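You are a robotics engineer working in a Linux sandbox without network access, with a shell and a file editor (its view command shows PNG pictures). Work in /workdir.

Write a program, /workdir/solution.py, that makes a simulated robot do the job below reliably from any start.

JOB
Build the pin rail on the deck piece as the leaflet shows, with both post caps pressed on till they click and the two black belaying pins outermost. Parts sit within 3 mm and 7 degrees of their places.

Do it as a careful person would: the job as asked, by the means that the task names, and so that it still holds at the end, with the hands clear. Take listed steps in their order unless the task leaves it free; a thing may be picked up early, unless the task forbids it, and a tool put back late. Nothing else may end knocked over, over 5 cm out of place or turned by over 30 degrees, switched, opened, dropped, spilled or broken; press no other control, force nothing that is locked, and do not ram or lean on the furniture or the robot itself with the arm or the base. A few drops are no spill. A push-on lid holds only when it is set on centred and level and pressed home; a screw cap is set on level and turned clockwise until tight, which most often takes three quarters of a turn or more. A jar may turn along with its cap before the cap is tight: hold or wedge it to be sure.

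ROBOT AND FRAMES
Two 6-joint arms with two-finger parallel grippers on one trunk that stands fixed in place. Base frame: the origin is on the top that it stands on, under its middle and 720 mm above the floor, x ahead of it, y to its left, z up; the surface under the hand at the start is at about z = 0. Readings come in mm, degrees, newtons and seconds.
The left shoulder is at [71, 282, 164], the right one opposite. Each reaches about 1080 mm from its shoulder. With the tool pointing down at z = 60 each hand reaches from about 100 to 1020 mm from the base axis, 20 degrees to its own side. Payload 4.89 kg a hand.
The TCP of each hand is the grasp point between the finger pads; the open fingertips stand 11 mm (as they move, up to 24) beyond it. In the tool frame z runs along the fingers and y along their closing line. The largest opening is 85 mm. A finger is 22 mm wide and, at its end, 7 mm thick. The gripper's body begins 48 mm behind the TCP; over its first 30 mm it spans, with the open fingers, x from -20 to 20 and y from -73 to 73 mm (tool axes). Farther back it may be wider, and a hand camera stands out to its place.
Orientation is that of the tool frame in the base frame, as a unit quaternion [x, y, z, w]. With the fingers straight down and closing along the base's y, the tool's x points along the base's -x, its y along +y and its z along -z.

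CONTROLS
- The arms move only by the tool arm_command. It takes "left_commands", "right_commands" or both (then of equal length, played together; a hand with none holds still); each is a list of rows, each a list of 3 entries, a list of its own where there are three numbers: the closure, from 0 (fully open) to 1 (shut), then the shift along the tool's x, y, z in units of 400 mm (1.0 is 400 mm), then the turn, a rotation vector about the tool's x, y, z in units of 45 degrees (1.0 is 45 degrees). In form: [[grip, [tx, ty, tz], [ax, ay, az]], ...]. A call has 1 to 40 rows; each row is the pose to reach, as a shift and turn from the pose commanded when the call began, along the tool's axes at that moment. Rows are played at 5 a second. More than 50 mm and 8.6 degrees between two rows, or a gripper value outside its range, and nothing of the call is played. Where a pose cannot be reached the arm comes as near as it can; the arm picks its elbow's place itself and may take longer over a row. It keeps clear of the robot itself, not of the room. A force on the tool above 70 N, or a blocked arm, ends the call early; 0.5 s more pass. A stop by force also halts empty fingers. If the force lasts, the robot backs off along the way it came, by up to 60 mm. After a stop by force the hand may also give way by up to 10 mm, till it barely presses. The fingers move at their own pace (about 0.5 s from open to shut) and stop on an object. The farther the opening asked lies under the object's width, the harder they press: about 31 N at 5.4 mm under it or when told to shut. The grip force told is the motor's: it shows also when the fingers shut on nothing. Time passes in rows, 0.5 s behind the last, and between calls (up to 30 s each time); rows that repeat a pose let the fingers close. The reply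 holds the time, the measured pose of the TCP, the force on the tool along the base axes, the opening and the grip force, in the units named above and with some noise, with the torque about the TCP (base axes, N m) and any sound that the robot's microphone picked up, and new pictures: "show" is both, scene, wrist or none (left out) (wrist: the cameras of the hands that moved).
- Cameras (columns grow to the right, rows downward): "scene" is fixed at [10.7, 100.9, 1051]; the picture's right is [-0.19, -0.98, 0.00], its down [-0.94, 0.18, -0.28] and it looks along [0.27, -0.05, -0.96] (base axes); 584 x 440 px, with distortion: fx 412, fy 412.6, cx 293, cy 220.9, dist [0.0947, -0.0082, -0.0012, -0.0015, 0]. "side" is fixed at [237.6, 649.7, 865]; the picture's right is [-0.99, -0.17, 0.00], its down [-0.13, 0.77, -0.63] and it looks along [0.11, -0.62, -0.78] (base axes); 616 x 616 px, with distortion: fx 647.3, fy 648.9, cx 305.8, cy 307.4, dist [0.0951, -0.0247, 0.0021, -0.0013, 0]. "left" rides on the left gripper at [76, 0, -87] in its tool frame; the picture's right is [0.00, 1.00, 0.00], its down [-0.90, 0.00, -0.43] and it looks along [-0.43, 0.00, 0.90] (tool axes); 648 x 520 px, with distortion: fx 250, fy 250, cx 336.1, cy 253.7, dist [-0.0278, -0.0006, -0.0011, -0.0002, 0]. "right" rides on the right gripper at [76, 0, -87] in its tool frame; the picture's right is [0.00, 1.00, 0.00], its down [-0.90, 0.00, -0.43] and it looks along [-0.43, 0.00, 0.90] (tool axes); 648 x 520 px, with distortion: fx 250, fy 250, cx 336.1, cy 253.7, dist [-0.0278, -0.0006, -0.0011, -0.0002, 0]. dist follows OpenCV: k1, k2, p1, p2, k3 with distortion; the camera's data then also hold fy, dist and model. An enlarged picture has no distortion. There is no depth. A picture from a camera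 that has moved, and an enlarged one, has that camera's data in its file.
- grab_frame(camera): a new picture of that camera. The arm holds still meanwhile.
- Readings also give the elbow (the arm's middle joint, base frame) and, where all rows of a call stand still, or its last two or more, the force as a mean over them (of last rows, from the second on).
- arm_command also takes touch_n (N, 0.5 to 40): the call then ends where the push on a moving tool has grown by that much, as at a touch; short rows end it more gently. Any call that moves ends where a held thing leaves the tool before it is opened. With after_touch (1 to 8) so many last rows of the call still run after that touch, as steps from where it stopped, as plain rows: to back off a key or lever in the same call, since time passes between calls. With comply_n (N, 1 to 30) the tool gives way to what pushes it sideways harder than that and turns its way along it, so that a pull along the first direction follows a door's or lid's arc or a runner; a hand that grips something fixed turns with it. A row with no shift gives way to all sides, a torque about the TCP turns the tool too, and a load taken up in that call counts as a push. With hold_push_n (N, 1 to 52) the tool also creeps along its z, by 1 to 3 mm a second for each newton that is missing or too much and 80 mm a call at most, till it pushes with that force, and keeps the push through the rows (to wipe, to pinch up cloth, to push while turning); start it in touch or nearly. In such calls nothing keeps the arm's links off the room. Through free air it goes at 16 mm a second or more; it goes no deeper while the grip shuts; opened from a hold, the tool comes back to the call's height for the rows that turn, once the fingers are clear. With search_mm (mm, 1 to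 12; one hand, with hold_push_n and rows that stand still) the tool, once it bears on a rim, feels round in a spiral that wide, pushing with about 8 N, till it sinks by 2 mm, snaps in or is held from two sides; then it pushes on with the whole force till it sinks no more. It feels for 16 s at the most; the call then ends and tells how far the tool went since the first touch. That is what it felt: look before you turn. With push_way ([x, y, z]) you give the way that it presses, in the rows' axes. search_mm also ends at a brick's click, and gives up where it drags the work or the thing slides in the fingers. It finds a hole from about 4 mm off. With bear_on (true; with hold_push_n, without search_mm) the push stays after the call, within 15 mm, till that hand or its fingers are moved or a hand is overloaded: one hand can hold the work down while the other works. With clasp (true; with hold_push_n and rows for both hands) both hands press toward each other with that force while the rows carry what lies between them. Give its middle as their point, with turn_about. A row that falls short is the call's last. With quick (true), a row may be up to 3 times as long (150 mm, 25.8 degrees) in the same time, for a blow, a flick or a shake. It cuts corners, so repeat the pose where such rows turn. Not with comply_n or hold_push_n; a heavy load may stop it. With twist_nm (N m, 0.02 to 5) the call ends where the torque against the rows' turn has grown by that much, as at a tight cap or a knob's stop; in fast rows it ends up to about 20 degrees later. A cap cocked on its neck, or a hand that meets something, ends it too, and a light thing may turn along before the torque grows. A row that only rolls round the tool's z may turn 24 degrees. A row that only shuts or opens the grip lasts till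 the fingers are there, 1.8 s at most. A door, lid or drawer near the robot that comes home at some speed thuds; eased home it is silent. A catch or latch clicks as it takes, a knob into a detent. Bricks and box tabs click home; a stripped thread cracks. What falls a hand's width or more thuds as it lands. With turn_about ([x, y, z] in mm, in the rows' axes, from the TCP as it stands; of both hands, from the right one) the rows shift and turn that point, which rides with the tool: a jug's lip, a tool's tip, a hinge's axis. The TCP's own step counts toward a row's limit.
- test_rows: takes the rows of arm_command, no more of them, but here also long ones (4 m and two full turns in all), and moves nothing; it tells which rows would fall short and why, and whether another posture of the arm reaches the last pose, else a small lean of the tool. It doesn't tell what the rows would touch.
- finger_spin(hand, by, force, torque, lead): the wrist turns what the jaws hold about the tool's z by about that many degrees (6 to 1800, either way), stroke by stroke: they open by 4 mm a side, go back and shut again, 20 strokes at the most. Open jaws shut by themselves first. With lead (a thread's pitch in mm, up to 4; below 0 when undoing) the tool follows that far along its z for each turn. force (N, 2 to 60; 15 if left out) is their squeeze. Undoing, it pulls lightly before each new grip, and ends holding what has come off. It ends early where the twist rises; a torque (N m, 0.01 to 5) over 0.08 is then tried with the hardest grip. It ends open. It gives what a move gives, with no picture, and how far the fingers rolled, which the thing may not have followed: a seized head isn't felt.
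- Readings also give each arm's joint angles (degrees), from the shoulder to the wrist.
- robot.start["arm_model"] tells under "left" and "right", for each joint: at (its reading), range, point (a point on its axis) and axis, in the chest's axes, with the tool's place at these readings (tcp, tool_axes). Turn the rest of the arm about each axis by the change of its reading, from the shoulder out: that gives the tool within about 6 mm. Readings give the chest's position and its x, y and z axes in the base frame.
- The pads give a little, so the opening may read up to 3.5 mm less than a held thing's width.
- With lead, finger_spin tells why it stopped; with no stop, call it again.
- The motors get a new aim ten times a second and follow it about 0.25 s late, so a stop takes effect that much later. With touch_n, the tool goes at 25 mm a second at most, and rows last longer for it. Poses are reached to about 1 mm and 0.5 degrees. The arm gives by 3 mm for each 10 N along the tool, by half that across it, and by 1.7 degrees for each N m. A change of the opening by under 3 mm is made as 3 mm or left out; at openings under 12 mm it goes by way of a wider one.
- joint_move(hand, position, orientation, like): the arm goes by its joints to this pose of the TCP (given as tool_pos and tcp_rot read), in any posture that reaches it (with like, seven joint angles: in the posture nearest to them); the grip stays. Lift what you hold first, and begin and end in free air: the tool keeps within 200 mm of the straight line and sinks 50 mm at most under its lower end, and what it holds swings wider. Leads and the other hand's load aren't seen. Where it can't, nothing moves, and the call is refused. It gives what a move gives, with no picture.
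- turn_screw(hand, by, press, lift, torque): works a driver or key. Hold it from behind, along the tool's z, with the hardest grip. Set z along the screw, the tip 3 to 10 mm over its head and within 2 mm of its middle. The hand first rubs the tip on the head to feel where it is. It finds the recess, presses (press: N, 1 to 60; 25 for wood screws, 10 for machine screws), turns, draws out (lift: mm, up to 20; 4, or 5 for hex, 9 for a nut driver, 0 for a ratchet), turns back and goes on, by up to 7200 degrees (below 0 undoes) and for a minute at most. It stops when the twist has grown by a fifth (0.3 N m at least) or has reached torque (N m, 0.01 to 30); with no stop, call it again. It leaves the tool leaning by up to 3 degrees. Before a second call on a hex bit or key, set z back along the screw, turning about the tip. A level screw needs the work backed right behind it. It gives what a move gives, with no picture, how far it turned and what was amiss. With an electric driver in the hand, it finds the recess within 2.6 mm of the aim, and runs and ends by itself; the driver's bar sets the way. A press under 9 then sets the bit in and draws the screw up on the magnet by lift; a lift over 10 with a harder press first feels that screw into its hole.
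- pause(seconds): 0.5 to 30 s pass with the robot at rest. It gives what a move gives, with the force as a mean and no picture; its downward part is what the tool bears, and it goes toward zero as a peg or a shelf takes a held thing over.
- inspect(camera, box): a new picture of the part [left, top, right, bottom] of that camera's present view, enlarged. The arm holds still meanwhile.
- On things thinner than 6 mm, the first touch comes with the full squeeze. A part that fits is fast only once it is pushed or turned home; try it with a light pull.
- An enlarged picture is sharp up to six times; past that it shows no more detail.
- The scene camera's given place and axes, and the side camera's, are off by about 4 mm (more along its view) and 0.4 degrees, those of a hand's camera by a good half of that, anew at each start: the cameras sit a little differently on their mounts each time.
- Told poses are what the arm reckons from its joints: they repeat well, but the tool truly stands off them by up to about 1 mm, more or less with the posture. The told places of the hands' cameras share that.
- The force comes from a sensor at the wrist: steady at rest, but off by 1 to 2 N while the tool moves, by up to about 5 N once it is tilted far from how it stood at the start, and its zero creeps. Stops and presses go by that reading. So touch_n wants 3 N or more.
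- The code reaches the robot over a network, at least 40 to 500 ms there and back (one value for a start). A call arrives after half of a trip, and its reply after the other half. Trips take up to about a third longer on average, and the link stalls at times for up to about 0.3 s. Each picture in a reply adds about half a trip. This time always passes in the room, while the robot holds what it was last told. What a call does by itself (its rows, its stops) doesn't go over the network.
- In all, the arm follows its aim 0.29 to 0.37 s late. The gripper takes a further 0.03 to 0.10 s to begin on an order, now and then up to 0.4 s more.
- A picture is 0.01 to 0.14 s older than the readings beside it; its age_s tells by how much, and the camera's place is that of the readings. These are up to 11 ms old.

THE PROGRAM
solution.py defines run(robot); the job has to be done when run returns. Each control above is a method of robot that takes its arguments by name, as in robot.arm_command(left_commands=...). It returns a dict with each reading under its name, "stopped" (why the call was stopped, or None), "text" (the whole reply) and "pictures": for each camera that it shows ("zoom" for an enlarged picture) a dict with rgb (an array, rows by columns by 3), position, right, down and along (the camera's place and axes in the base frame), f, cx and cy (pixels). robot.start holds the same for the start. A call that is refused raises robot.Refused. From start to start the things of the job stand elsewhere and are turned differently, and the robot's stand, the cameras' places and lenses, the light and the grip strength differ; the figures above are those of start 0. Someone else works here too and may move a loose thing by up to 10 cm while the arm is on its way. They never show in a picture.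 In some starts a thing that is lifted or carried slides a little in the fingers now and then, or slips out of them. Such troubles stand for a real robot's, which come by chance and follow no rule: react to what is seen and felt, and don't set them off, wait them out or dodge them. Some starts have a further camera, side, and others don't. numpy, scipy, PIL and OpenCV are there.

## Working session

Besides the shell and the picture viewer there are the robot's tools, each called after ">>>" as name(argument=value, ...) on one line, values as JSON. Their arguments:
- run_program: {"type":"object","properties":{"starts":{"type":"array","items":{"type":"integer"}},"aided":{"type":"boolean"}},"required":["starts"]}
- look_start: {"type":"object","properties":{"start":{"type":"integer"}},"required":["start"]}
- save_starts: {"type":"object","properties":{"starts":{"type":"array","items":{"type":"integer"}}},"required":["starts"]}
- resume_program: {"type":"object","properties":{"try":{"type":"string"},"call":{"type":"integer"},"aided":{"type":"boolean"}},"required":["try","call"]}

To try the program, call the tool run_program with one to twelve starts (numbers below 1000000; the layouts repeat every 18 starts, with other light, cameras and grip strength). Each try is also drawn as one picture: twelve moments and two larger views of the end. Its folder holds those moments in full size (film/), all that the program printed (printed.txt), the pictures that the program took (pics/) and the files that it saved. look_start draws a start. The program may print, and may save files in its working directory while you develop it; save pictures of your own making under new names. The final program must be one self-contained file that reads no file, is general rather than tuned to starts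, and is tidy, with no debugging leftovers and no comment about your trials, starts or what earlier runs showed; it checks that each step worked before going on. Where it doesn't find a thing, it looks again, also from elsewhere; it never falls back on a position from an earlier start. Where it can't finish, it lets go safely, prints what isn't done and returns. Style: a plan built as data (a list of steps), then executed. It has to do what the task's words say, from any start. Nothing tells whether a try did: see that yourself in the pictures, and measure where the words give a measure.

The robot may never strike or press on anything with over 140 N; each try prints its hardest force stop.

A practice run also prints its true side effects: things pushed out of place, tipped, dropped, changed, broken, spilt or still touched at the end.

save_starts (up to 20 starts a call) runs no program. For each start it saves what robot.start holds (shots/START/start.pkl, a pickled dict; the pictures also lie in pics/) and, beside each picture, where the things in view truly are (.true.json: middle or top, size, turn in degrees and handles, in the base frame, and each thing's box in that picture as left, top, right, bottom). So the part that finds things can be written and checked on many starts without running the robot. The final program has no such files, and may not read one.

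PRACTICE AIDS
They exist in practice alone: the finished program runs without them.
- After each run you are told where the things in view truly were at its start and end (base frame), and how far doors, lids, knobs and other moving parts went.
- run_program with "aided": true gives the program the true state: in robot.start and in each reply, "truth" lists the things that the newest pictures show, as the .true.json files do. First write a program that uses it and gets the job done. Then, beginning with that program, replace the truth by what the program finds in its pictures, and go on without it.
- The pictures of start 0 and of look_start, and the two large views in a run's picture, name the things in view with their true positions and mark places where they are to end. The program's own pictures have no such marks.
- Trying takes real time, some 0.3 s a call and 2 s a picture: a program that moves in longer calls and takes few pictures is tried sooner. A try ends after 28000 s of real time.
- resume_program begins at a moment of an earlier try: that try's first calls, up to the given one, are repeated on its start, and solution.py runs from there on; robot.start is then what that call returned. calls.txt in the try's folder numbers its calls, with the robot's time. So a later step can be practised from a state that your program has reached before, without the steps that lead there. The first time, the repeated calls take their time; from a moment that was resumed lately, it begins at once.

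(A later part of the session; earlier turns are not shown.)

```bash
cd /workdir && cat src/c_vision.py
```

```text
# ---------------------------------------------------------------- seeing

# A colour is a test on log(red / green), log(green / blue) and brightness beside the deck's.
COLOURS = {
    "blue": lambda u, v, light: u + 0.5 * v < -0.07,
    "grey": lambda u, v, light: (abs(u) < 0.08) & (abs(v - 0.04) < 0.08) & (light > 0.3),
    "tan": lambda u, v, light: (u > 0.07) & (u < 0.33) & (v > 0.2) & (v < 0.48) & (light > 0.35),
    "red": lambda u, v, light: (u > 0.45) & (u > 2.1 * v),
    "brown": lambda u, v, light: (u > 0.27) & (u > np.minimum(v + 0.03, 0.6 * v + 0.15))
                                 & (u < 2.5 * v),
    "brass": lambda u, v, light: v > np.clip(1.6 * u + 0.28, 0.25, np.maximum(0.62, 1.4 * u)),
    "yellow": lambda u, v, light: (v > np.clip(1.5 * u + 0.14, 0.44, 0.7)) & (v < 1) & (u > 0.03)
                                  & (u < 0.5),
    "black": lambda u, v, light: (light < 0.5) & (u > -0.1) & (u < 0.36)
                                 & (v < 0.5 * u + np.where(light < 0.2, 0.12, 0.015)),
    "finger": lambda u, v, light: (light < 0.7) & (abs(u - 0.06) < 0.14) & (v < 0.2),
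}
LOOKALIKE = {"red": "brown", "brown": "red", "brass": "yellow", "yellow": "brass"}
DECK_HUE = np.array([0.2, 0.31])
CELL = 4
FINE = (1.5, 1, 0.5, 0.5)
WIDE = (4, 3) + FINE
EDGE_BIAS = 0.25
FOUND = 0.55
SURE = 0.8

Blob = namedtuple("Blob", "likeness spot heading")
Find = namedtuple("Find", "merit sureness pose freedom")


class Freedom:
    """How far things that move as one may be off: shifts and turns in the axes of a frame."""

    def __init__(self, frame, *spread):
        self.frame, self.spread = frame, np.array(spread, float)


def hues(rgb):
    logs = np.log(rgb + 4.0)
    return logs[..., :2] - logs[..., 1:]


def camera_pose(picture):
    pose = shift(*picture["position"])
    axes = np.transpose([picture[key] for key in ("right", "down", "along")])
    pose[:3, :3] = Rotation.from_matrix(axes).as_matrix()
    return pose


def lens_matrix(picture):
    return np.array([[picture["f"], 0, picture["cx"] - 0.5],
                     [0, picture.get("fy", picture["f"]), picture["cy"] - 0.5], [0, 0, 1]])


class View:
    """A picture without distortion, its camera, and the bodies that may block its sight."""

    def __init__(self, picture, mount=np.eye(4), tan=None, blockers=()):
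        self.tan, self.blockers = tan, list(blockers)
        self.pose = camera_pose(picture) @ mount
        self.lens = lens_matrix(picture)
        rgb = np.float32(picture["rgb"])
        if picture.get("dist") is not None:
            rgb = cv2.undistort(rgb, self.lens, np.asarray(picture["dist"], float))
        self.rgb = cv2.GaussianBlur(rgb, (0, 0), 0.8)
        self.size = np.array(rgb.shape[1::-1])
        self.masks = {}

    @property
    def eye(self):
        return self.pose[:3, 3]

    def pixels(self, points):
        seen = (points - self.eye) @ self.pose[:3, :3] @ self.lens.T
        return seen[..., :2] / np.maximum(seen[..., 2:], 1.0)

    def grain(self, points):
        """The width of a pixel at each point."""
        return np.maximum((points - self.eye) @ self.pose[:3, 2], 1.0) / self.lens[0, 0]

    def sample(self, image, points):
        pixels = np.float32(self.pixels(points))
        return cv2.remap(image, pixels, None, cv2.INTER_LINEAR, borderMode=cv2.BORDER_REPLICATE)

    def shows(self, points, *bodies):
        """Which points lie in the picture with nothing but the given bodies before them."""
        pixels = self.pixels(points)
        shown = ((pixels > 4) & (pixels < self.size - 5)).all(1)
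        rays = unit(points - self.eye)
        for blocker in self.blockers:
            misses = norm(np.cross(rays, blocker.centre - self.eye), axis=1)
            near = shown & (misses < blocker.radius)
            if blocker not in bodies and near.any():
                shown[near] = ~blocker.hides(self.eye, points[near])
        return shown

    def read_tan(self, deck):
        """Takes this camera's brightness and colour cast from the deck."""
        points = carry(deck.pose, box(range(-24, 25, 4), range(-80, 81, 10), (0,)))
        points = points[self.shows(points)] if self.shows(points).any() else points
        self.tan, self.masks = np.median(self.sample(self.rgb, points[None])[0], 0) + 1e-3, {}
        return self.tan

    def mask(self, colour):
        if colour not in self.masks:
            u, v = (hues(self.rgb) - hues(self.tan) + DECK_HUE).transpose(2, 0, 1)
            self.masks[colour] = np.float32(COLOURS[colour](u, v, self.rgb[..., 1] / self.tan[1]))
        return self.masks[colour]

    def cells(self, point, normal):
        """Where the middles of the coarse picture's cells meet a plane."""
        columns, rows = (np.arange(count) * CELL + (CELL - 1) / 2 for count in self.size // CELL)
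        pixels = np.insert(np.stack(np.meshgrid(columns, rows), -1), 2, 1, -1)
        rays = pixels @ inv(self.lens).T @ self.pose[:3, :3].T
        depths = dot(point - self.eye, normal) / np.maximum(rays @ normal, 1e-3)
        return self.eye + rays * depths[..., None]

    def silhouette(self, solid, pose):
        canvas = np.zeros(self.size[::-1] // CELL, np.uint8)
        corners = carry(pose, solid.corners)
        if ((corners - self.eye) @ self.pose[:3, 2]).min() > 1:
            pixels = np.int32(np.clip((self.pixels(corners) + 0.5) / CELL - 0.5, -3e3, 3e3) * 16)
            for piece in np.split(pixels, solid.splits):
                cv2.fillConvexPoly(canvas, cv2.convexHull(piece), 1, cv2.LINE_8, 4)
        return canvas > 0

    def evidence(self, body, normal):
        """A coarse picture: 1 where it has a body's colour, -1 where not, 0 where it can't tell."""
        colour, cells = body.solids[0].colour, self.cells(body.centre, normal)
        whole = self.mask(colour)[:cells.shape[0] * CELL, :cells.shape[1] * CELL]
        votes = 2 * cv2.resize(whole, cells.shape[1::-1], interpolation=cv2.INTER_AREA) - 1
        coloured = [other for other in self.blockers if other.solids[0].colour]
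        for other in coloured:
            for solid in other.solids:
                if other is not body and solid.colour in (colour, LOOKALIKE.get(colour, colour)):
                    taken = cv2.dilate(np.uint8(self.silhouette(solid, other.pose)), None)
                    votes[(taken > 0) & (votes > 0)] = 0
        for chosen, bodies in ((votes > 0, coloured), (votes < 0, [body])):
            votes[chosen] *= self.shows(cells[chosen], *bodies)
        return votes


def find_edges(view, body, solid, reach):
    """Outline points of a solid, the way out at each, and how far out the picture has its edge.

    The distance is NaN where the picture shows no edge within reach.
    """
    points, out, rim = solid.outline(carry(inv(body.pose), view.eye))
    points, out = carry(body.pose, points), out @ body.pose[:3, :3].T
    keep = view.shows(points + 0.5 * out, body) & ~(rim & (reach > max(FINE)))
    others = [other for other in body.solids if other is not solid]
    if others and keep.any():
        keep[keep] = ~Body(others, body.pose).hides(view.eye, (points + 0.3 * out)[keep])
    points, out, rim = points[keep], out[keep], rim[keep]
    if len(points) == 0:
        return points, out, np.zeros(0)
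    grain = view.grain(points)
    count = int(np.clip(reach / np.median(grain), 3, 30)) + 3
    ticks = np.arange(-count, count + 1)
    pitch = np.maximum(grain, reach / 30)
    across = points[:, None] + (pitch[:, None] * ticks)[..., None] * out[:, None]
    rgb = view.sample(view.rgb, across)
    member = view.sample(view.mask(solid.colour), across)
    slope = norm(np.gradient(rgb, axis=1), axis=2)
    strength = slope / (rgb.mean(2) + 25)
    before, after = np.roll(slope, 1, 1), np.roll(slope, -1, 1)
    inside = (np.roll(member, 2, 1) + np.roll(member, 3, 1)) / 2
    outside = (np.roll(member, -2, 1) + np.roll(member, -3, 1)) / 2 * ~rim[:, None]
    merit = (np.minimum(strength, 0.12) * (0.15 + inside) * (1.3 - outside)
             * np.exp(-(ticks / count) ** 2) * (abs(ticks) <= count - 3)
             * ((slope >= before) & (slope > after) & (strength > 0.04)))
    best = np.arange(len(points)), merit.argmax(1)
    peak = (after - before)[best] / (2 * (2 * slope - before - after)[best] + 1e-9)
    return points, out, np.where(merit[best] > 0, (ticks[best[1]] + peak) * pitch, np.nan)


def levers(frame, points, out):
    """How far each point moves along its direction for a step in a frame."""
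    moments = np.radians(np.cross(points - frame[:3, 3], out))
    return np.hstack([out @ frame[:3, :3], moments @ frame[:3, :3]])


def fit(sights, free, reaches=WIDE):
    """Moves bodies and cameras until the outlines lie on the edges in the pictures.

    Sights are (view, body) pairs; free gives the freedom of each body or view that may move.
    In each sight the body may also look a little thicker or thinner than it is.
    Returns the share of the visible outline that then lies on an edge.
    """
    starts = {thing: thing.pose for thing in free}
    slots = {freedom: len(sights) + 6 * k + np.arange(6)
             for k, freedom in enumerate(dict.fromkeys(free.values()))}
    spreads = np.concatenate([[EDGE_BIAS] * len(sights)] + [freedom.spread for freedom in slots])
    state = np.zeros(len(spreads))
    for reach in reaches:
        rows, gaps, grains = [], [], []
        for k, (view, body) in enumerate(sights):
            for solid in (solid for solid in body.solids if solid.colour):
                points, out, gap = find_edges(view, body, solid, reach)
                row = np.zeros((len(points), len(state)))
                row[:, k] = 1
                for thing, sign in ((body, 1), (view, -1)):
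                    if thing in free:
                        row[:, slots[free[thing]]] = sign * levers(free[thing].frame, points, out)
                rows.append(row)
                gaps.append(gap)
                grains.append(view.grain(points))
        rows, gaps = np.vstack(rows), np.concatenate(gaps)
        noise = np.hypot(0.12, 0.5 * np.concatenate(grains))
        found, gaps = np.isfinite(gaps), np.nan_to_num(gaps)
        step = np.zeros(len(state))
        for slack in (1, 0.5, 0.25, 0.1, 0.1):
            misses = (gaps - rows @ step) / np.maximum(noise, slack * reach)
            weighted = rows.T * found / (1 + misses ** 2) / (2 * noise) ** 2
            step = np.linalg.solve(weighted @ rows + np.diag(spreads ** -2),
                                   weighted @ gaps - state / spreads ** 2)
        state[len(sights):] += step[len(sights):]
        for thing, start in starts.items():
            thing.pose = nudged(start, free[thing].frame, state[slots[free[thing]]])
    return (found & (abs(gaps - rows @ step) < 2.5 * noise)).sum() / max(len(gaps), 15)


def filled(views, body):
    """The share of what should be seen of a body that has its colour."""
    solid = body.solids[0]
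    points = carry(body.pose, solid.points * (0.7, 0.7, 1))
    samples = np.concatenate([view.sample(view.mask(solid.colour), points[None])[0]
                              [view.shows(points, body)] for view in views])
    return samples.sum() / max(len(samples), 15)


def match(views, body, freedom, reaches=WIDE):
    """Fits a body to the pictures and tells how well they bear it out, from 0 to 1."""
    poses = [view.pose for view in views]
    play = dict.fromkeys(views[1:], Freedom(shift(*body.centre), 0.3, 0.3, 0.3, 0.1, 0.1, 0.1))
    share = fit([(view, body) for view in views], {body: freedom, **play}, reaches)
    share *= min(1, filled(views, body) / 0.5)
    for view, pose in zip(views, poses):
        view.pose = pose
    return share


class Search:
    """A search for a body in pictures, from guesses that may be far off."""

    def __init__(self, views, body, is_possible=lambda body: True):
        self.views, self.body, self.is_possible = views, body, is_possible
        self.best = Find(0, 0, body.pose, None)
        self.evidence = {view: view.evidence(body, view.pose[:3, 2]) for view in views}

    def overlap(self, pose):
        """How well the body's silhouettes at a pose cover its colour."""
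        return sum(votes[view.silhouette(self.body.solids[0], pose)].sum()
                   for view, votes in self.evidence.items())

    def improve(self, pose, freedom):
        """A pose nearby at which the silhouettes cover the colour better."""
        def loss(step):
            moved = nudged(pose, freedom.frame, step * freedom.spread)
            return 0.001 * step @ step - self.overlap(moved) / area

        area = sum(view.silhouette(self.body.solids[0], pose).sum() for view in self.views) + 1
        best = np.zeros(6)
        for size in (1.0, -0.5):
            options = {"initial_simplex": best + size * np.eye(7, 6, -1), "maxfev": 150}
            best = minimize(loss, best, method="Nelder-Mead", options=options).x
        return nudged(pose, freedom.frame, best * freedom.spread)

    def try_out(self, pose, freedom, trust=1.0):
        for reaches in (FINE, WIDE):
            self.body.pose = pose
            sureness = match(self.views, self.body, freedom, reaches)
            merit = trust * sureness ** 2 * self.overlap(self.body.pose)
            if merit > self.best.merit and self.is_possible(self.body):
                self.best = Find(merit, sureness, self.body.pose, freedom)

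    def conclude(self, tries=30):
        """Looks round a doubtful find for a better; leaves the body there, and tells how sure."""
        dice = np.random.default_rng(0)
        for _ in range(tries):
            _, sureness, pose, freedom = self.best
            if not 0.25 < sureness < SURE:
                break
            steps = dice.normal(0, 2.5 * freedom.spread, (10, 6))
            self.try_out(max((nudged(pose, freedom.frame, step) for step in steps),
                             key=self.overlap), freedom)
        self.body.pose = self.best.pose
        return self.best.sureness


def track(views, body, freedom, guesses=()):
    """Finds a body where it is thought to be, or near one of the other poses guessed."""
    search, start = Search(views, body), body.pose
    search.try_out(start, freedom, 1.15)
    for guess in sorted([start, *guesses], key=search.overlap)[-3:]:
        search.try_out(search.improve(guess, freedom), freedom)
    return search.conclude()


def find_held(views, part, hand):
    """Finds a part that may have slid or turned between the fingers of a hand."""
    pinch = hand @ shift(z=12)
    low, high = (inv(part.pose) @ pinch)[2, 3] - part.ends[::-1, 2]
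    across = np.cross(hand[:3, 1], part.pose[:3, 2])
    guesses = [nudged(shift(*aside * across) @ part.pose @ shift(z=along), pinch,
                      (0, 0, 0, 0, tilt, 0))
               for aside, along, tilt in box(range(-18, 19, 6), np.arange(low - 12, high + 12, 6),
                                             range(-60, 61, 15))]
    return track(views, part, Freedom(pinch, 2, 0.5, 2, 1, 3, 1), guesses)


def resting(part, heading):
    """Poses about its middle in which a part may stand, or lie more or less along a heading."""
    ways = [(yaw, 0, 0) for yaw in range(0, 360, 45)]
    ways += product((0, 180), (-35, -15, 15, 35), (0,))
    ways += product((0, 180), (0,), part.radius * np.array([-0.6, -0.3, 0.3, 0.6]))
    lying = [turn(z=heading + yaw) @ turn(y=90 + pitch) @ shift(z=along)
             for yaw, pitch, along in ways]
    return [pose @ shift(*-part.middle) for pose in [np.eye(4)] + lying]


def may_rest(part, others):
    """Whether a part is neither on its head nor sunk into the bench or a fixture."""
    return (angle(part.pose[:3, 2], UP) < 135 and part.extent[:, 2].min() > -6
            and all(other.kind or other.clears(part.centre[None], 1) for other in others))


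def blobs(view, kind, height):
    """Patches of colour that may be a part of this kind at about this height."""
    part = Body(kind.solids, kind=kind)
    part.pose = shift(z=height - part.middle[2])
    votes, cells = view.evidence(part, -UP), view.cells(part.centre, -UP)
    count, labels = cv2.connectedComponents(cv2.dilate(np.uint8(votes > 0), None))
    side = np.ptp(part.corners, axis=0)[1:].prod()
    for label in range(1, count):
        patch = (labels == label) & (votes > 0)
        spot, size = cells[patch].mean(0), patch.sum()
        if size > 2 and 0.12 < size * (CELL * view.grain(spot)) ** 2 / side < 3:
            x, y = np.linalg.eigh(np.cov(cells[patch][:, :2].T))[1][:, 1]
            heading = np.degrees(np.arctan2(y, x))
            best = max(votes[view.silhouette(kind.solids[0], shift(*spot) @ pose)].sum()
                       for pose in resting(part, heading))
            yield Blob(best / size, spot, heading)


def locate(views, kind, near):
    """The part of this kind that two pictures show near a point, or None."""
    part = Body(kind.solids, kind=kind)
    part.pose = shift(*near - part.middle)
    search, guesses = Search(views, part, lambda body: may_rest(body, views[0].blockers)), []
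    for view in views:
        found = sorted(blobs(view, kind, near[2]),
                       key=lambda blob: norm(blob.spot - near) - 50 * blob.likeness)
        for blob, height in product(found[:2], range(5, 140, 8)):
            spot = view.eye + (blob.spot - view.eye) * (height - view.eye[2]) / (near - view.eye)[2]
            guesses.append([shift(*spot) @ pose for pose in resting(part, blob.heading)])
    if not guesses:
        return None
    upright, *lying = (max(poses, key=search.overlap) for poses in zip(*guesses))
    lying = sorted(lying, key=search.overlap)[-4:]
    for guess, lean in [(upright, 1)] + [(pose, 8) for pose in lying]:
        frame = guess @ shift(*part.middle)
        rough = search.improve(guess, Freedom(frame, 4, 4, 3 + part.radius / 10, lean, lean, 1))
        for spin in (0,) if kind.spins is ROUND else range(0, kind.spins[1], 15):
            frame = rough @ shift(*part.middle)
            search.try_out(rough @ turn(z=spin), Freedom(frame, 3, 3, 3, lean / 2, lean / 2, 6))
    return part if search.conclude() > FOUND else None


def find_board(view):
    """The board's pose: a blue field with the tan deck on it, as seen from above."""
    grid = box(range(-100, 900, 5), range(-600, 600, 5), (BOARD_TOP,)).reshape(200, -1, 3)
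    redness = hues(view.sample(view.rgb, grid))[..., 0]
    redness = np.clip(redness - np.median(redness[20:140, 30:-30]), -0.12, 0.12)
    patch = box(range(-290, 291, 5), range(-290, 291, 5), (0,)).reshape(117, 117, 3)
    results = []
    for yaw in range(-90, 90, 3):
        x, y = abs(carry(turn(z=-yaw), patch)[..., :2]).transpose(2, 0, 1)
        template = np.float32(3.0 * ((x < 35) & (y < 125)) - ((x < 125) & (y < 260)))
        _, score, _, (column, row) = cv2.minMaxLoc(cv2.filter2D(redness, -1, template))
        results.append((score, shift(*grid[row, column]) @ turn(z=yaw)))
    return max(results, key=lambda result: result[0])[1]


def find_leaflet(view, board):
    """The leaflet's contrast and pose: a sheet beyond the board, brighter than what is round it."""
    ends = np.roll(SHEET, -1, 0)
    rim = np.concatenate(np.linspace(SHEET, ends, 18)[1:-1])
    inward = np.tile(unit(np.roll(ends - SHEET, -1, 0)), (16, 1)) * 4
    cells = view.cells(SHEET.mean(0), -UP)
    veil = np.where(view.shows(cells.reshape(-1, 3)), 0, np.nan).reshape(cells.shape[:2])
    tones = np.log(view.rgb.sum(2) + 30) + cv2.resize(np.float32(veil), view.rgb.shape[1::-1])
    spots = box(range(232, 420, 4), range(-240, 241, 4), (0,)) + (*board.pose[:2, 3], 0)
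    results = []
    for yaw in np.arange(-21, 22, 1.5):
        inner, outer = (view.sample(tones, spots[:, None] + carry(turn(z=yaw), rim + side * inward))
                        for side in (1, -1))
        steps = np.clip(inner - outer, -0.03, 0.12)
        scores = np.nansum(steps, 1) / np.maximum(np.isfinite(steps).sum(1), len(rim) / 2)
        results.append((scores.max(), shift(*spots[scores.argmax()]) @ turn(z=yaw)))
    return max(results, key=lambda result: result[0])
```

```bash
cd /workdir && cat src/d_arm.py
```

```text
# ---------------------------------------------------------------- the arms

LEVELS = (160, 220, 285, 110, 70)


class Trouble(Exception):
    """A move or a check did not go as planned."""


class NoWay(Trouble):
    """A move can't be made from here; nothing has gone wrong yet."""


def stride(start, goal):
    """The length of a move, with a turn counted as the shift that takes as long."""
    return max(np.divide(apart(start, goal), (1, 0.15)))


def line(start, goal, pace=40.0):
    """The poses of the rows that lead straight to a goal, at most pace mm apart."""
    count = int(stride(start, goal) / pace) + 1
    return [between(start, goal, (k + 1) / count) for k in range(count)]


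def lean_of(pose):
    return angle(pose[:3, 2], -UP)


def lean_cost(lean):
    return lean / 15 + (lean / 45) ** 2


def hand_fits(pose, gap, margin, things):
    plates, rest = (Body([solid], pose) for solid in gripper(gap))
    return not any(body.meets(thing, margin + more)
                   for body, more in ((plates, 0), (rest, 1.5)) for thing in things)


class Linkage:
    """Where an arm's links are for a pose of its tool."""

    def __init__(self, start, name, pose):
        model = start["arm_model"][name]
        chest = shift(*start["chest position"])
        chest[:3, :3] = np.transpose(start["chest axes"])
        self.pivots = carry(chest, model["point"])
        self.axes = unit(np.array(model["axis"])) @ chest[:3, :3].T
        self.limits = 0.98 * np.transpose(model["range"])
        self.first_joints, self.first_pose = np.array(model["at"]), pose

    def forward(self, joints):
        """The tool's pose, and a point and the axis of each joint."""
        pose, pivots, axes = np.eye(4), [], []
        for pivot, axis, change in zip(self.pivots, self.axes, joints - self.first_joints):
            pivots.append(carry(pose, pivot))
            axes.append(pose[:3, :3] @ axis)
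            pose = pose @ shift(*pivot) @ turn(*axis * change) @ shift(*-pivot)
        return pose @ self.first_pose, np.array(pivots), np.array(axes)

    def solve(self, pose):
        """The joint angles that reach a pose with the elbow up, or None."""
        joints = self.first_joints.copy()
        for _ in range(30):
            tool, pivots, axes = self.forward(joints)
            error = np.r_[(pose[:3, 3] - tool[:3, 3]) / 8, turn_of(pose @ inv(tool))]
            if norm(error) < 0.01:
                joints[6] = (joints[6] + 180) % 360 - 180
                inside = (joints >= self.limits[0]) & (joints <= self.limits[1])
                return joints if inside.all() and joints[3] > 20 and 25 < joints[5] < 155 else None
            rates = np.hstack([np.radians(np.cross(axes, tool[:3, 3] - pivots)) / 8, axes])
            step = rates @ np.linalg.solve(rates.T @ rates + 1e-3 * np.eye(6), error)
            joints += step * min(1, 25 / abs(step[:6]).max())
        return None

    def bones(self, joints):
        """The corners of the line along the links, from the foot to the flange."""
        tool, pivots, axes = self.forward(joints)
        across = unit(pivots[1] - pivots[0])
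        elbow = pivots[3] + across * dot(pivots[1] - pivots[3], across)
        wrist = pivots[6] + axes[6] * dot(pivots[5] - pivots[6], axes[6])
        return np.array([pivots[0] * (1, 1, 0), *pivots[:2], elbow, *pivots[3:6], wrist,
                         carry(tool, (0, 0, -190))])

    def balls(self, joints):
        """The middles of balls that cover the links, eight to each bone."""
        bones = self.bones(joints)
        return np.concatenate(np.linspace(bones[:-1], bones[1:], 8, axis=1))

    def bodies(self, joints, pose, gap):
        """The links and the hand as things that are in the way."""
        bones = self.bones(joints)
        ball = np.vstack([circle(40, z, 6) for z in (-40, 40)] + [circle(58, 0, 6)])
        links = Solid([swept(ball, pair) for pair in zip(bones, bones[1:])], None, 500)
        return [Body([links]), Body(gripper(gap), pose)]

    def fits(self, pose, gap, margin, things):
        """Whether the hand and the links keep clear of things, and of the arm's own foot."""
        joints = self.solve(pose) if hand_fits(pose, gap, margin, things) else None
        if joints is None:
            return False
        balls = self.balls(joints)
        return (Body(gripper(gap), pose).clears(balls[:16], LINK_RADIUS)
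                and all(thing.clears(balls[8:], LINK_RADIUS + 6) for thing in things))

    def sweep(self, start, goal, pace):
        """The poses of the rows that turn the joints evenly from one pose to another, if any."""
        ends = self.solve(start), self.solve(goal)
        if ends[0] is None or ends[1] is None:
            return []
        poses = [self.forward(joints)[0] for joints in np.linspace(*ends, 9)]
        count = int(8 * max(map(stride, poses, poses[1:])) / pace) + 2
        return [self.forward(joints)[0] for joints in np.linspace(*ends, count)]

    def strain(self, pose):
        """How awkward a pose is: leant, turned, too near or far, or on the other arm's side."""
        foot = self.pivots[0, :2]
        return (lean_cost(lean_of(pose)) + angle(pose[:3, 1], DOWN[:3, 1]) / 120
                + abs(norm(pose[:2, 3] - foot) - 520) / 300 + max(0, 150 - pose[0, 3]) / 25
                + max(0, -np.sign(foot[1]) * pose[1, 3] - 60) / 100)


class Passage:
    """The free ways among things for a hand with a gap, and with a load at a pose in it."""

    def __init__(self, linkage, things, gap, load=None):
        self.linkage, self.things, self.gap, self.load = linkage, things, gap, load
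        self.corners = np.vstack([Body(gripper(0)).corners] + ([load.extent] if load else []))
        self.levels, self.pace = (sorted(LEVELS), 20) if load else (LEVELS, 40)

    def allows(self, poses, margin):
        for pose in poses:
            if not self.linkage.fits(pose, self.gap, margin, self.things):
                return False
            if self.load:
                load = self.load.at(pose @ self.load.pose)
                balls = self.linkage.balls(self.linkage.solve(pose))
                if (not load.clears(balls, LINK_RADIUS)
                        or any(load.meets(thing, margin) for thing in self.things)):
                    return False
        return True

    def climbs(self, pose):
        """The ways up to each level: straight, or first back along the tool or off the trunk."""
        bends = [pose @ shift(z=-back) for back in (0, 40, 80)] + [shift(x=60) @ pose]
        for level in self.levels:
            for bend in bends:
                top = raised(bend, max(0, level - carry(bend, self.corners)[:, 2].min()))
                poses = line(pose, bend, 0.75 * self.pace) + line(bend, top, 0.75 * self.pace)
                if self.allows([each for each in poses if stride(pose, each) > 5], -1):
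                    yield poses
                    break

    def routes(self, start, goal):
        """The ways that go up, across and down; a load goes as low as it can, and slowly."""
        ups, downs = list(self.climbs(start)), list(self.climbs(goal))
        pairs = [(ups[min(k, len(ups) - 1)], downs[min(k, len(downs) - 1)])
                 for k in range(max(len(ups), len(downs))) if ups and downs]
        x, y = (start + goal)[:2, 3] / 2
        detours = [[], [shift(x, y, 320) @ DOWN], [shift(380, y / 2, 360) @ DOWN]]
        for margin, detour, (up, down) in product((10, 3), detours, pairs):
            stops = [up[-1], *detour, down[-1]]
            legs = [self.linkage.sweep(*ends, self.pace) for ends in zip(stops, stops[1:])]
            if all(legs) and self.allows(sum(legs, [])[1:-1], margin):
                yield up + sum(legs, []) + down[::-1]


class Arm:
    """An arm with its hand and its camera, and what it holds."""

    def __init__(self, robot, name):
        self.robot, self.name = robot, name
        self.read(robot.start)
        self.linkage = Linkage(robot.start, name, self.pose)
        self.aim, self.opening, self.trail = self.pose, OPEN, [self.pose]
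        self.load = self.hold = None
        self.clicks = 0
        self.frame = robot.start["pictures"][name]
        self.camera = inv(self.pose) @ camera_pose(self.frame)
        self.mount, self.tan = np.eye(4), None

    def call(self, control, **arguments):
        try:
            return control(**arguments)
        except self.robot.Refused as refusal:
            raise Trouble(f"the robot refused: {refusal}") from refusal

    def read(self, reply):
        self.pose = shift(*reply[f"{self.name}_tool_pos"])
        self.pose[:3, :3] = Rotation.from_quat(reply[f"{self.name}_tcp_rot"]).as_matrix()
        self.gap = reply[f"{self.name}_finger_gap"]
        self.joints = np.array(reply[f"{self.name}_joint angles"])

    def bodies(self):
        return self.linkage.bodies(self.joints, self.pose, max(round(self.gap) - 2, 0))

    def rows(self, poses):
        """The command for poses; its turns run on past a half turn."""
        rows, turned = [], np.zeros(3)
        for step in (inv(self.aim) @ pose for pose in poses):
            ways = turn_of(step) - np.outer((0, 360), unit(turn_of(step)))
            turned = ways[norm(ways - turned, axis=1).argmin()]
            rows.append([1 - self.opening / OPEN, (step[:3, 3] / 400).tolist(),
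                         (turned / 45).tolist()])
        return {f"{self.name}_commands": rows}

    # Finding ways

    def can_follow(self, poses):
        """Whether the robot says that it can take the tool through poses."""
        some = poses[::-(len(poses) // 30 + 1)][::-1]
        return "fall short" not in self.call(self.robot.test_rows, **self.rows(some))["text"]

    def reaches(self, *poses):
        """Whether the robot says that it can come down on these poses in turn."""
        start, goal = (raised(pose, max(0, 220 - pose[2, 3])) for pose in (self.pose, poses[0]))
        way = self.linkage.sweep(start, goal, 150)
        return bool(way) and self.can_follow(way + list(poses))

    def passage(self, things):
        if self.load:
            return Passage(self.linkage, things, round(self.gap), self.load.at(self.hold))
        return Passage(self.linkage, things, self.opening)

    def routes(self, goal, things):
        """Ways to a goal; the last of them first lead back the way that the hand has come."""
        passage = self.passage(things)
        yield from islice(passage.routes(self.aim, goal), 8)
        back = line(self.aim, self.trail[-1], passage.pace) + self.trail[::-1]
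        if passage.allows(back, -1):
            yield from (back + route for route in islice(passage.routes(back[-1], goal), 8))

    # Moving

    def reckon_aim(self, poses, touched):
        """Works out the pose that the robot now aims at, since the next rows count from it."""
        aims = poses[-1:]
        if touched:
            aims = [aim for ends in zip([self.aim] + poses, poses) for aim in line(*ends, 0.5)]
        aim = min(aims, key=lambda aim: norm((aim - self.pose)[:3, 3]))
        self.aim = between(aim, self.pose, 0.4 if max(apart(aim, self.pose)) < 1.5 else 1)

    def play(self, poses, **options):
        """Moves through poses and tells if it touched; without options it has to arrive."""
        length = 40 if options else 26
        for first in range(0, len(poses), length):
            piece = poses[first:first + length]
            reply = self.call(self.robot.arm_command, **self.rows(piece), **options)
            touched = bool(options and reply["stopped"])
            self.read(reply)
            self.reckon_aim(piece, touched)
            self.clicks += "snap" in str(reply.get("heard"))
            if self.load:
                self.load.pose = self.pose @ self.hold
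                if self.gap < 2.5 or "left the" in (reply["stopped"] or ""):
                    raise Trouble(f"the {self.load.kind.name} slipped out of the fingers")
            if touched:
                return True
            if not options and (reply["stopped"] or apart(self.pose, piece[-1])[0] > 25):
                raise Trouble(f"the {self.name} arm did not arrive ({reply['stopped']})")
        return False

    def move(self, goal, pace=40.0, **options):
        return self.play(line(self.aim, goal, pace) + [goal], **options)

    def go(self, goal, things):
        """Moves to a goal by a way that is free of things and of the robot itself."""
        route = next(filter(self.can_follow, self.routes(goal, things)), None)
        if route is None:
            raise NoWay(f"the {self.name} hand finds no free way")
        self.play(route + [goal])
        self.trail = route

    def settle(self, goal, points):
        """Moves until points that ride with the hand are within 0.4 mm of their goals."""
        points = carry(inv(self.pose), points)
        for _ in range(3):
            self.play(line(self.aim, raised(goal, 3), 10) + [goal] * 2)
            if abs(carry(self.pose, points) - carry(goal, points))[:, :2].max() < 0.4:
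                return

    def grip(self, opening):
        self.opening = opening
        self.play([self.aim] * 3)

    def picture(self, points):
        """An enlarged picture that takes in these points."""
        seen = carry(inv(self.pose @ self.camera @ self.mount), points)
        rays = np.clip(seen / np.maximum(seen[:, 2:], 1), (-2, -2, 1), (2, 2, 1))
        pixels = cv2.projectPoints(rays, np.zeros(3), np.zeros(3), lens_matrix(self.frame),
                                   np.asarray(self.frame.get("dist", np.zeros(5)), float))[0][:, 0]
        size = np.array(self.frame["rgb"].shape[1::-1])
        low, high = np.clip([pixels.min(0), pixels.max(0)], 0, size)
        half = size * np.clip(((high - low) / size).max(), 1 / 6, 0.9) / 2
        middle = np.clip((low + high) / 2, half, size - half)
        window = np.r_[middle - half, middle + half].astype(int).tolist()
        picture = self.call(self.robot.inspect, camera=self.name, box=window)["pictures"]["zoom"]
        self.pose = camera_pose(picture) @ inv(self.camera)
        return picture
```

```bash
cd /workdir && cat src/e_bench.py
```

```text
# ---------------------------------------------------------------- the bench

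CLEAR_HEIGHT = 370
# First looks at the bench: where the hands go before each, and the cameras that are tried.
OUTLOOKS = [({}, ("scene", "side")),
            ({"right": shift(440, -310, CLEAR_HEIGHT) @ DOWN,
              "left": shift(440, 420, CLEAR_HEIGHT) @ DOWN}, ("scene", "side")),
            *(({"right": shift(x, y, CLEAR_HEIGHT) @ turn(y=-18) @ DOWN}, ("right", "scene"))
              for x, y in ((330, 0), (380, 60), (280, -60)))]
# Ways to look at a spot: the tilt of the sight, its angle to the tool, and its least length.
SIGHTS = ((16, 8, 260), (32, 8, 260), (55, 8, 320), (55, 28, 320))
# Rounds of looks for missing parts, as spots from the board's middle.
SEARCH = 2 * [[(-10, -140), (-10, 140)]] + [[(60, 400), (-170, 170), (-170, -170), (60, -400)]]


def cheapest_first(options):
    return [option[1:] for option in sorted(options, key=lambda option: option[0])]


def middle_of(points):
    return (points.min(0) + points.max(0)) / 2


class Bench:
    """What is known of the things on the bench, and how the hands get about among them."""

    def __init__(self, robot):
        self.robot = robot
        self.arms = [Arm(robot, "right"), Arm(robot, "left")]
        self.board, self.deck, self.leaflet = Body(BOARD), Body(DECK), Body(LEAFLET)
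        self.fixtures = [self.board, self.deck, self.leaflet, Body(TRUNK)]
        self.leaflet_foot = Body(LEAFLET_FOOT)
        self.kit, self.room, self.parts, self.hints, self.looks = [], [], [], [], []
        self.waiting = {}

    # Getting about

    def things(self):
        foot = self.leaflet_foot.at(self.leaflet.pose @ self.leaflet_foot.pose)
        return self.room + self.fixtures + [foot] + self.parts

    def obstacles(self, arm, part=None, as_they_stand=False):
        """All that an arm must keep clear of; plans count on the other arm waiting aside."""
        things = self.things()
        for other in self.arms:
            if other is not arm:
                things += other.bodies() if as_they_stand or other.load else self.waiting[other]
        return [thing for thing in things if thing is not part]

    def waiting_place(self, arm):
        x = min(self.leaflet.pose[0, 3] - 20, 540)
        return shift(x, 470 if arm.name == "left" else -325, CLEAR_HEIGHT) @ DOWN

    def park(self, arm):
        if apart(arm.pose, self.waiting_place(arm))[0] > 15:
            arm.go(self.waiting_place(arm), self.obstacles(arm, arm.load, as_they_stand=True))

    def take_turn(self, arm):
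        """One arm moves at a time, while the other waits aside or holds its load still."""
        for other in self.arms:
            if other is not arm and not other.load:
                self.park(other)
        return arm

    def travel(self, arm, goal, opening):
        self.arm = self.take_turn(arm)
        arm.opening = opening
        arm.go(goal, self.obstacles(arm, arm.load, as_they_stand=True))

    def effort(self, arm, pose):
        return arm.linkage.strain(pose) + 0.6 * (arm is not self.arm)

    # Looking

    def limbs(self):
        return [body for arm in self.arms for body in arm.bodies()]

    def look(self, arm, points):
        picture = arm.picture(points)
        view = View(picture, arm.mount, arm.tan, self.fixtures + self.parts + self.limbs())
        self.looks.append((middle_of(points), view.eye))
        return view

    def staleness(self, spot, eye):
        """How much a sight is like earlier ones of the same spot, above all the last."""
        eyes = [other for seen, other in self.looks[::-1] if norm(seen - spot) < 60]
        return sum((1.5 if age else 8) * max(0, 1 - angle(other - spot, eye - spot) / 50)
                   for age, other in enumerate(eyes))

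    def vantages(self, points, arms, part):
        """Arms and their poses for a fresh view of points, or of a part there, the best first."""
        spot = middle_of(points)
        radius = norm(points - spot, axis=1).max()
        rings = spot + np.vstack([circle(8, 5, 8), circle(25, 5, 8)])
        probes = part.points[::25] if part else rings
        blockers = self.fixtures + [other for other in self.parts if other is not part]
        blockers += [body for arm in self.arms if arm.load for body in arm.bodies()]
        options = []
        for (tilt, gaze, length), bearing in product(SIGHTS, range(0, 360, 30)):
            sight = carry(turn(z=bearing) @ turn(y=-tilt), -UP)
            eye = spot - max(length, 1.9 * radius) * sight
            hidden = np.any([blocker.hides(eye, probes) for blocker in blockers], 0)
            cost = 8 * hidden.mean() + self.staleness(spot, eye)
            for arm, yaw in product(arms, range(0, 360, 45)):
                pose = turn(z=yaw) @ DOWN
                pose = swing(carry(pose @ turn(y=-gaze), UP), sight) @ pose
                pose = shift(*eye - carry(pose, arm.camera[:3, 3])) @ pose
                options.append((cost + self.effort(arm, pose), arm, pose, eye))
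        things = {arm: self.obstacles(arm) for arm in arms}
        for arm, pose, eye in cheapest_first(options):
            if arm.linkage.fits(pose, OPEN, 12, things[arm]):
                balls, ray = arm.linkage.balls(arm.linkage.solve(pose)), np.linspace(eye, spot, 12)
                if norm(balls[:, None] - ray, axis=2).min() > LINK_RADIUS + 15:
                    yield arm, pose

    def face(self, points, arms, part=None):
        """Takes one of these arms to where its camera sees points, and returns it."""
        for arm, pose in islice(self.vantages(points, arms, part), 30):
            if self.take_turn(arm).reaches(pose):
                with suppress(NoWay):
                    self.travel(arm, pose, OPEN)
                    return arm
        raise NoWay("no hand can look there")

    def view_of(self, points, part=None):
        free = [arm for arm in self.arms if not arm.load]
        return self.look(self.face(points, free, part), points)

    # Finding the fixtures

    def fixtures_show(self, camera):
        """Tells if a camera shows the board, the deck and the leaflet, and places them roughly."""
        picture = self.arm.call(self.robot.grab_frame, camera=camera)["pictures"][camera]
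        view, both = View(picture, blockers=self.limbs()), [self.board, self.deck]
        rough, results = find_board(view), []
        for yaw in (0, 180):
            self.board.pose = rough @ turn(z=yaw)
            self.deck.pose = self.board.pose @ DECK_ON_BOARD
            view.read_tan(self.deck)
            free = dict.fromkeys(both, Freedom(rough, 10, 10, 0.1, 0.1, 0.1, 3))
            sureness = fit([(view, body) for body in both], free, (15, 10, 5, 2))
            results.append((sureness, self.board.pose))
        sureness, self.board.pose = max(results, key=lambda result: result[0])
        self.deck.pose = self.board.pose @ DECK_ON_BOARD
        contrast, self.leaflet.pose = find_leaflet(view, self.board)
        return sureness > 0.65 and contrast > 0.07

    def find_fixtures(self):
        for moves, cameras in OUTLOOKS:
            for arm in self.arms:
                if arm.name in moves:
                    arm.move(raised(arm.pose, CLEAR_HEIGHT - arm.pose[2, 3]))
                    arm.move(moves[arm.name])
            if any(self.fixtures_show(camera) for camera in cameras
                   if camera in self.robot.start["pictures"]):
                return
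        raise Trouble("the board and the leaflet are not to be seen")

    def calibrate(self, arm):
        """Finds the deck, and from it and the open fingers how a camera sits on its hand."""
        for _ in range(4):
            points = carry(self.deck.pose, box((-70, 70), (-145, 145), (0,)))
            self.face(points, [arm])
            arm.grip(OPEN)
            far = self.look(arm, swept(points, square(20, 0)))
            near = self.look(arm, carry(arm.pose, box((-18, 18), (-52, 52), (-24, 18))))
            near.tan, near.blockers = far.read_tan(self.deck), []
            fingers = Body(pads(arm.gap), arm.pose)
            together = [self.board, self.deck, self.leaflet]
            free = dict.fromkeys(together, Freedom(self.deck.pose, 15, 15, 0.01, 0.001, 0.001, 2))
            fit([(far, self.deck)], free, (25, 15, 8, 4))
            free.update(dict.fromkeys((far, near), Freedom(near.pose, 3, 3, 3, 0.25, 0.25, 0.25)))
            if fit([(far, self.deck), (near, fingers)], free, (6,) + WIDE) > 0.75:
                arm.mount, arm.tan = inv(arm.pose @ arm.camera) @ near.pose, far.tan
                self.looks.clear()
                return
        raise Trouble(f"the {arm.name} camera does not make out the deck and its own fingers")

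    def begin(self, kit):
        """Finds the fixtures and the parts of a kit; the walls lie beyond where the arms start."""
        reach = np.vstack([arm.linkage.balls(arm.joints) for arm in self.arms])
        self.find_fixtures()
        self.kit = kit
        self.room = room(max(self.leaflet.extent[:, 0].max(), reach[:, 0].max() + 75),
                         min(RIGHT_WALL, reach[:, 1].min() - LINK_RADIUS - 10))
        for arm in self.arms:
            place = self.waiting_place(arm)
            self.waiting[arm] = arm.linkage.bodies(arm.linkage.solve(place), place, OPEN)
        for arm in self.arms:
            self.calibrate(arm)
        self.survey()

    # Finding the parts

    def holders(self, kind):
        return [holder.at(self.board.pose @ holder.pose) for holder in kind.holders]

    def is_astray(self, part):
        return all(apart(part.pose, holder.pose)[0] > 5 for holder in self.holders(part.kind))

    def missing(self):
        """The kinds of which fewer parts are known than the kit has."""
        kinds = {kind.name: kind for kind in self.kit}.values()
        return [kind for kind in kinds if sum(part.kind is kind for part in self.parts)
                < sum(each is kind for each in self.kit)]

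    def rest(self, part):
        """Corrects small errors: a loose part lies on what is under it, and before the leaflet."""
        lifts = np.arange(-4, 6, 0.25)
        supports = [self.room[0], self.board, self.deck]
        free = [not any(part.at(raised(part.pose, lift)).meets(support, 0) for support in supports)
                for lift in lifts]
        if free[-1] and not free[0]:
            part.pose = raised(part.pose, lifts[free.index(True)])
        foot, before = self.leaflet_foot, part.at(inv(self.leaflet.pose) @ part.pose)
        while foot.pose[0, 3] < 13 and before.meets(foot, 0.7):
            foot.pose = shift(x=0.5) @ foot.pose

    def add(self, part, views):
        """Takes note of a part unless it is known already or would float, and tells if it did."""
        if (not part or any(norm(part.centre - other.centre) < 8 for other in self.parts)
                or not any(part.meets(thing, 15) for thing in self.things())):
            return False
        self.rest(part)
        self.parts.append(part)
        for view in views:
            view.blockers.append(part)
        return True

    def forget(self, part):
        """Marks a part as one that has to be found again."""
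        self.parts.remove(part)
        self.hints.append((part.kind, np.minimum(part.centre, (np.inf, np.inf, 30))))

    def check_holders(self, views):
        for view, kind in product(views, self.missing()):
            for holder in self.holders(kind):
                part = Body(kind.solids, holder.pose, kind)
                freedom = Freedom(part.pose, 1.5, 1.5, 0.3, 0.5, 0.5, 0.5)
                if filled([view], part) > 0.5 and match([view], part, freedom, FINE) > 0.7:
                    self.add(part, views)

    def examine(self, kind, spot):
        """Looks at a spot from two sides; returns the part of this kind that is there, or None."""
        points = spot + circle(1.15 * Body(kind.solids).radius + 45, 0)
        with suppress(NoWay):
            first = self.view_of(points)
            if any(blobs(first, kind, spot[2])):
                return locate([first, self.view_of(points)], kind, spot)
        return None

    def leads(self, views, kind):
        """Patches that may be a part of this kind, on the bench or high up on another part."""
        for view in views:
            low = [blob for blob in blobs(view, kind, 20)
                   if blob.spot[0] > 0 and abs(blob.spot[1]) < 560]
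            high = [blob for blob in blobs(view, kind, 120)
                    if not all(part.clears(blob.spot[None], 12) for part in self.parts)]
            yield from (blob for blob in low + high if blob.likeness > -0.5)

    def search(self, spots):
        """Looks round these spots, and more closely at all that may be a missing part."""
        views = []
        for spot in spots:
            with suppress(NoWay):
                views.append(self.view_of(spot + circle(200, 0)))
        self.check_holders(views)
        for kind in self.missing():
            misses = []
            while any(each is kind for each in self.missing()) and len(misses) < 3:
                fresh = [blob for blob in self.leads(views, kind)
                         if all(norm(blob.spot - miss) > 30 for miss in misses)]
                if not fresh:
                    break
                spot = max(fresh, key=lambda blob: blob.likeness).spot
                if not self.add(self.examine(kind, spot), views):
                    misses.append(spot)

    def survey(self):
        """Looks for the missing parts: where they were last seen, then in ever wider rounds."""
        rounds = [[spot] for _, spot in self.hints]
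        rounds += [[self.board.pose[:3, 3] + (x, y, 0) for x, y in spots] for spots in SEARCH]
        self.hints.clear()
        for spots in rounds:
            if self.missing():
                self.search(spots)
```

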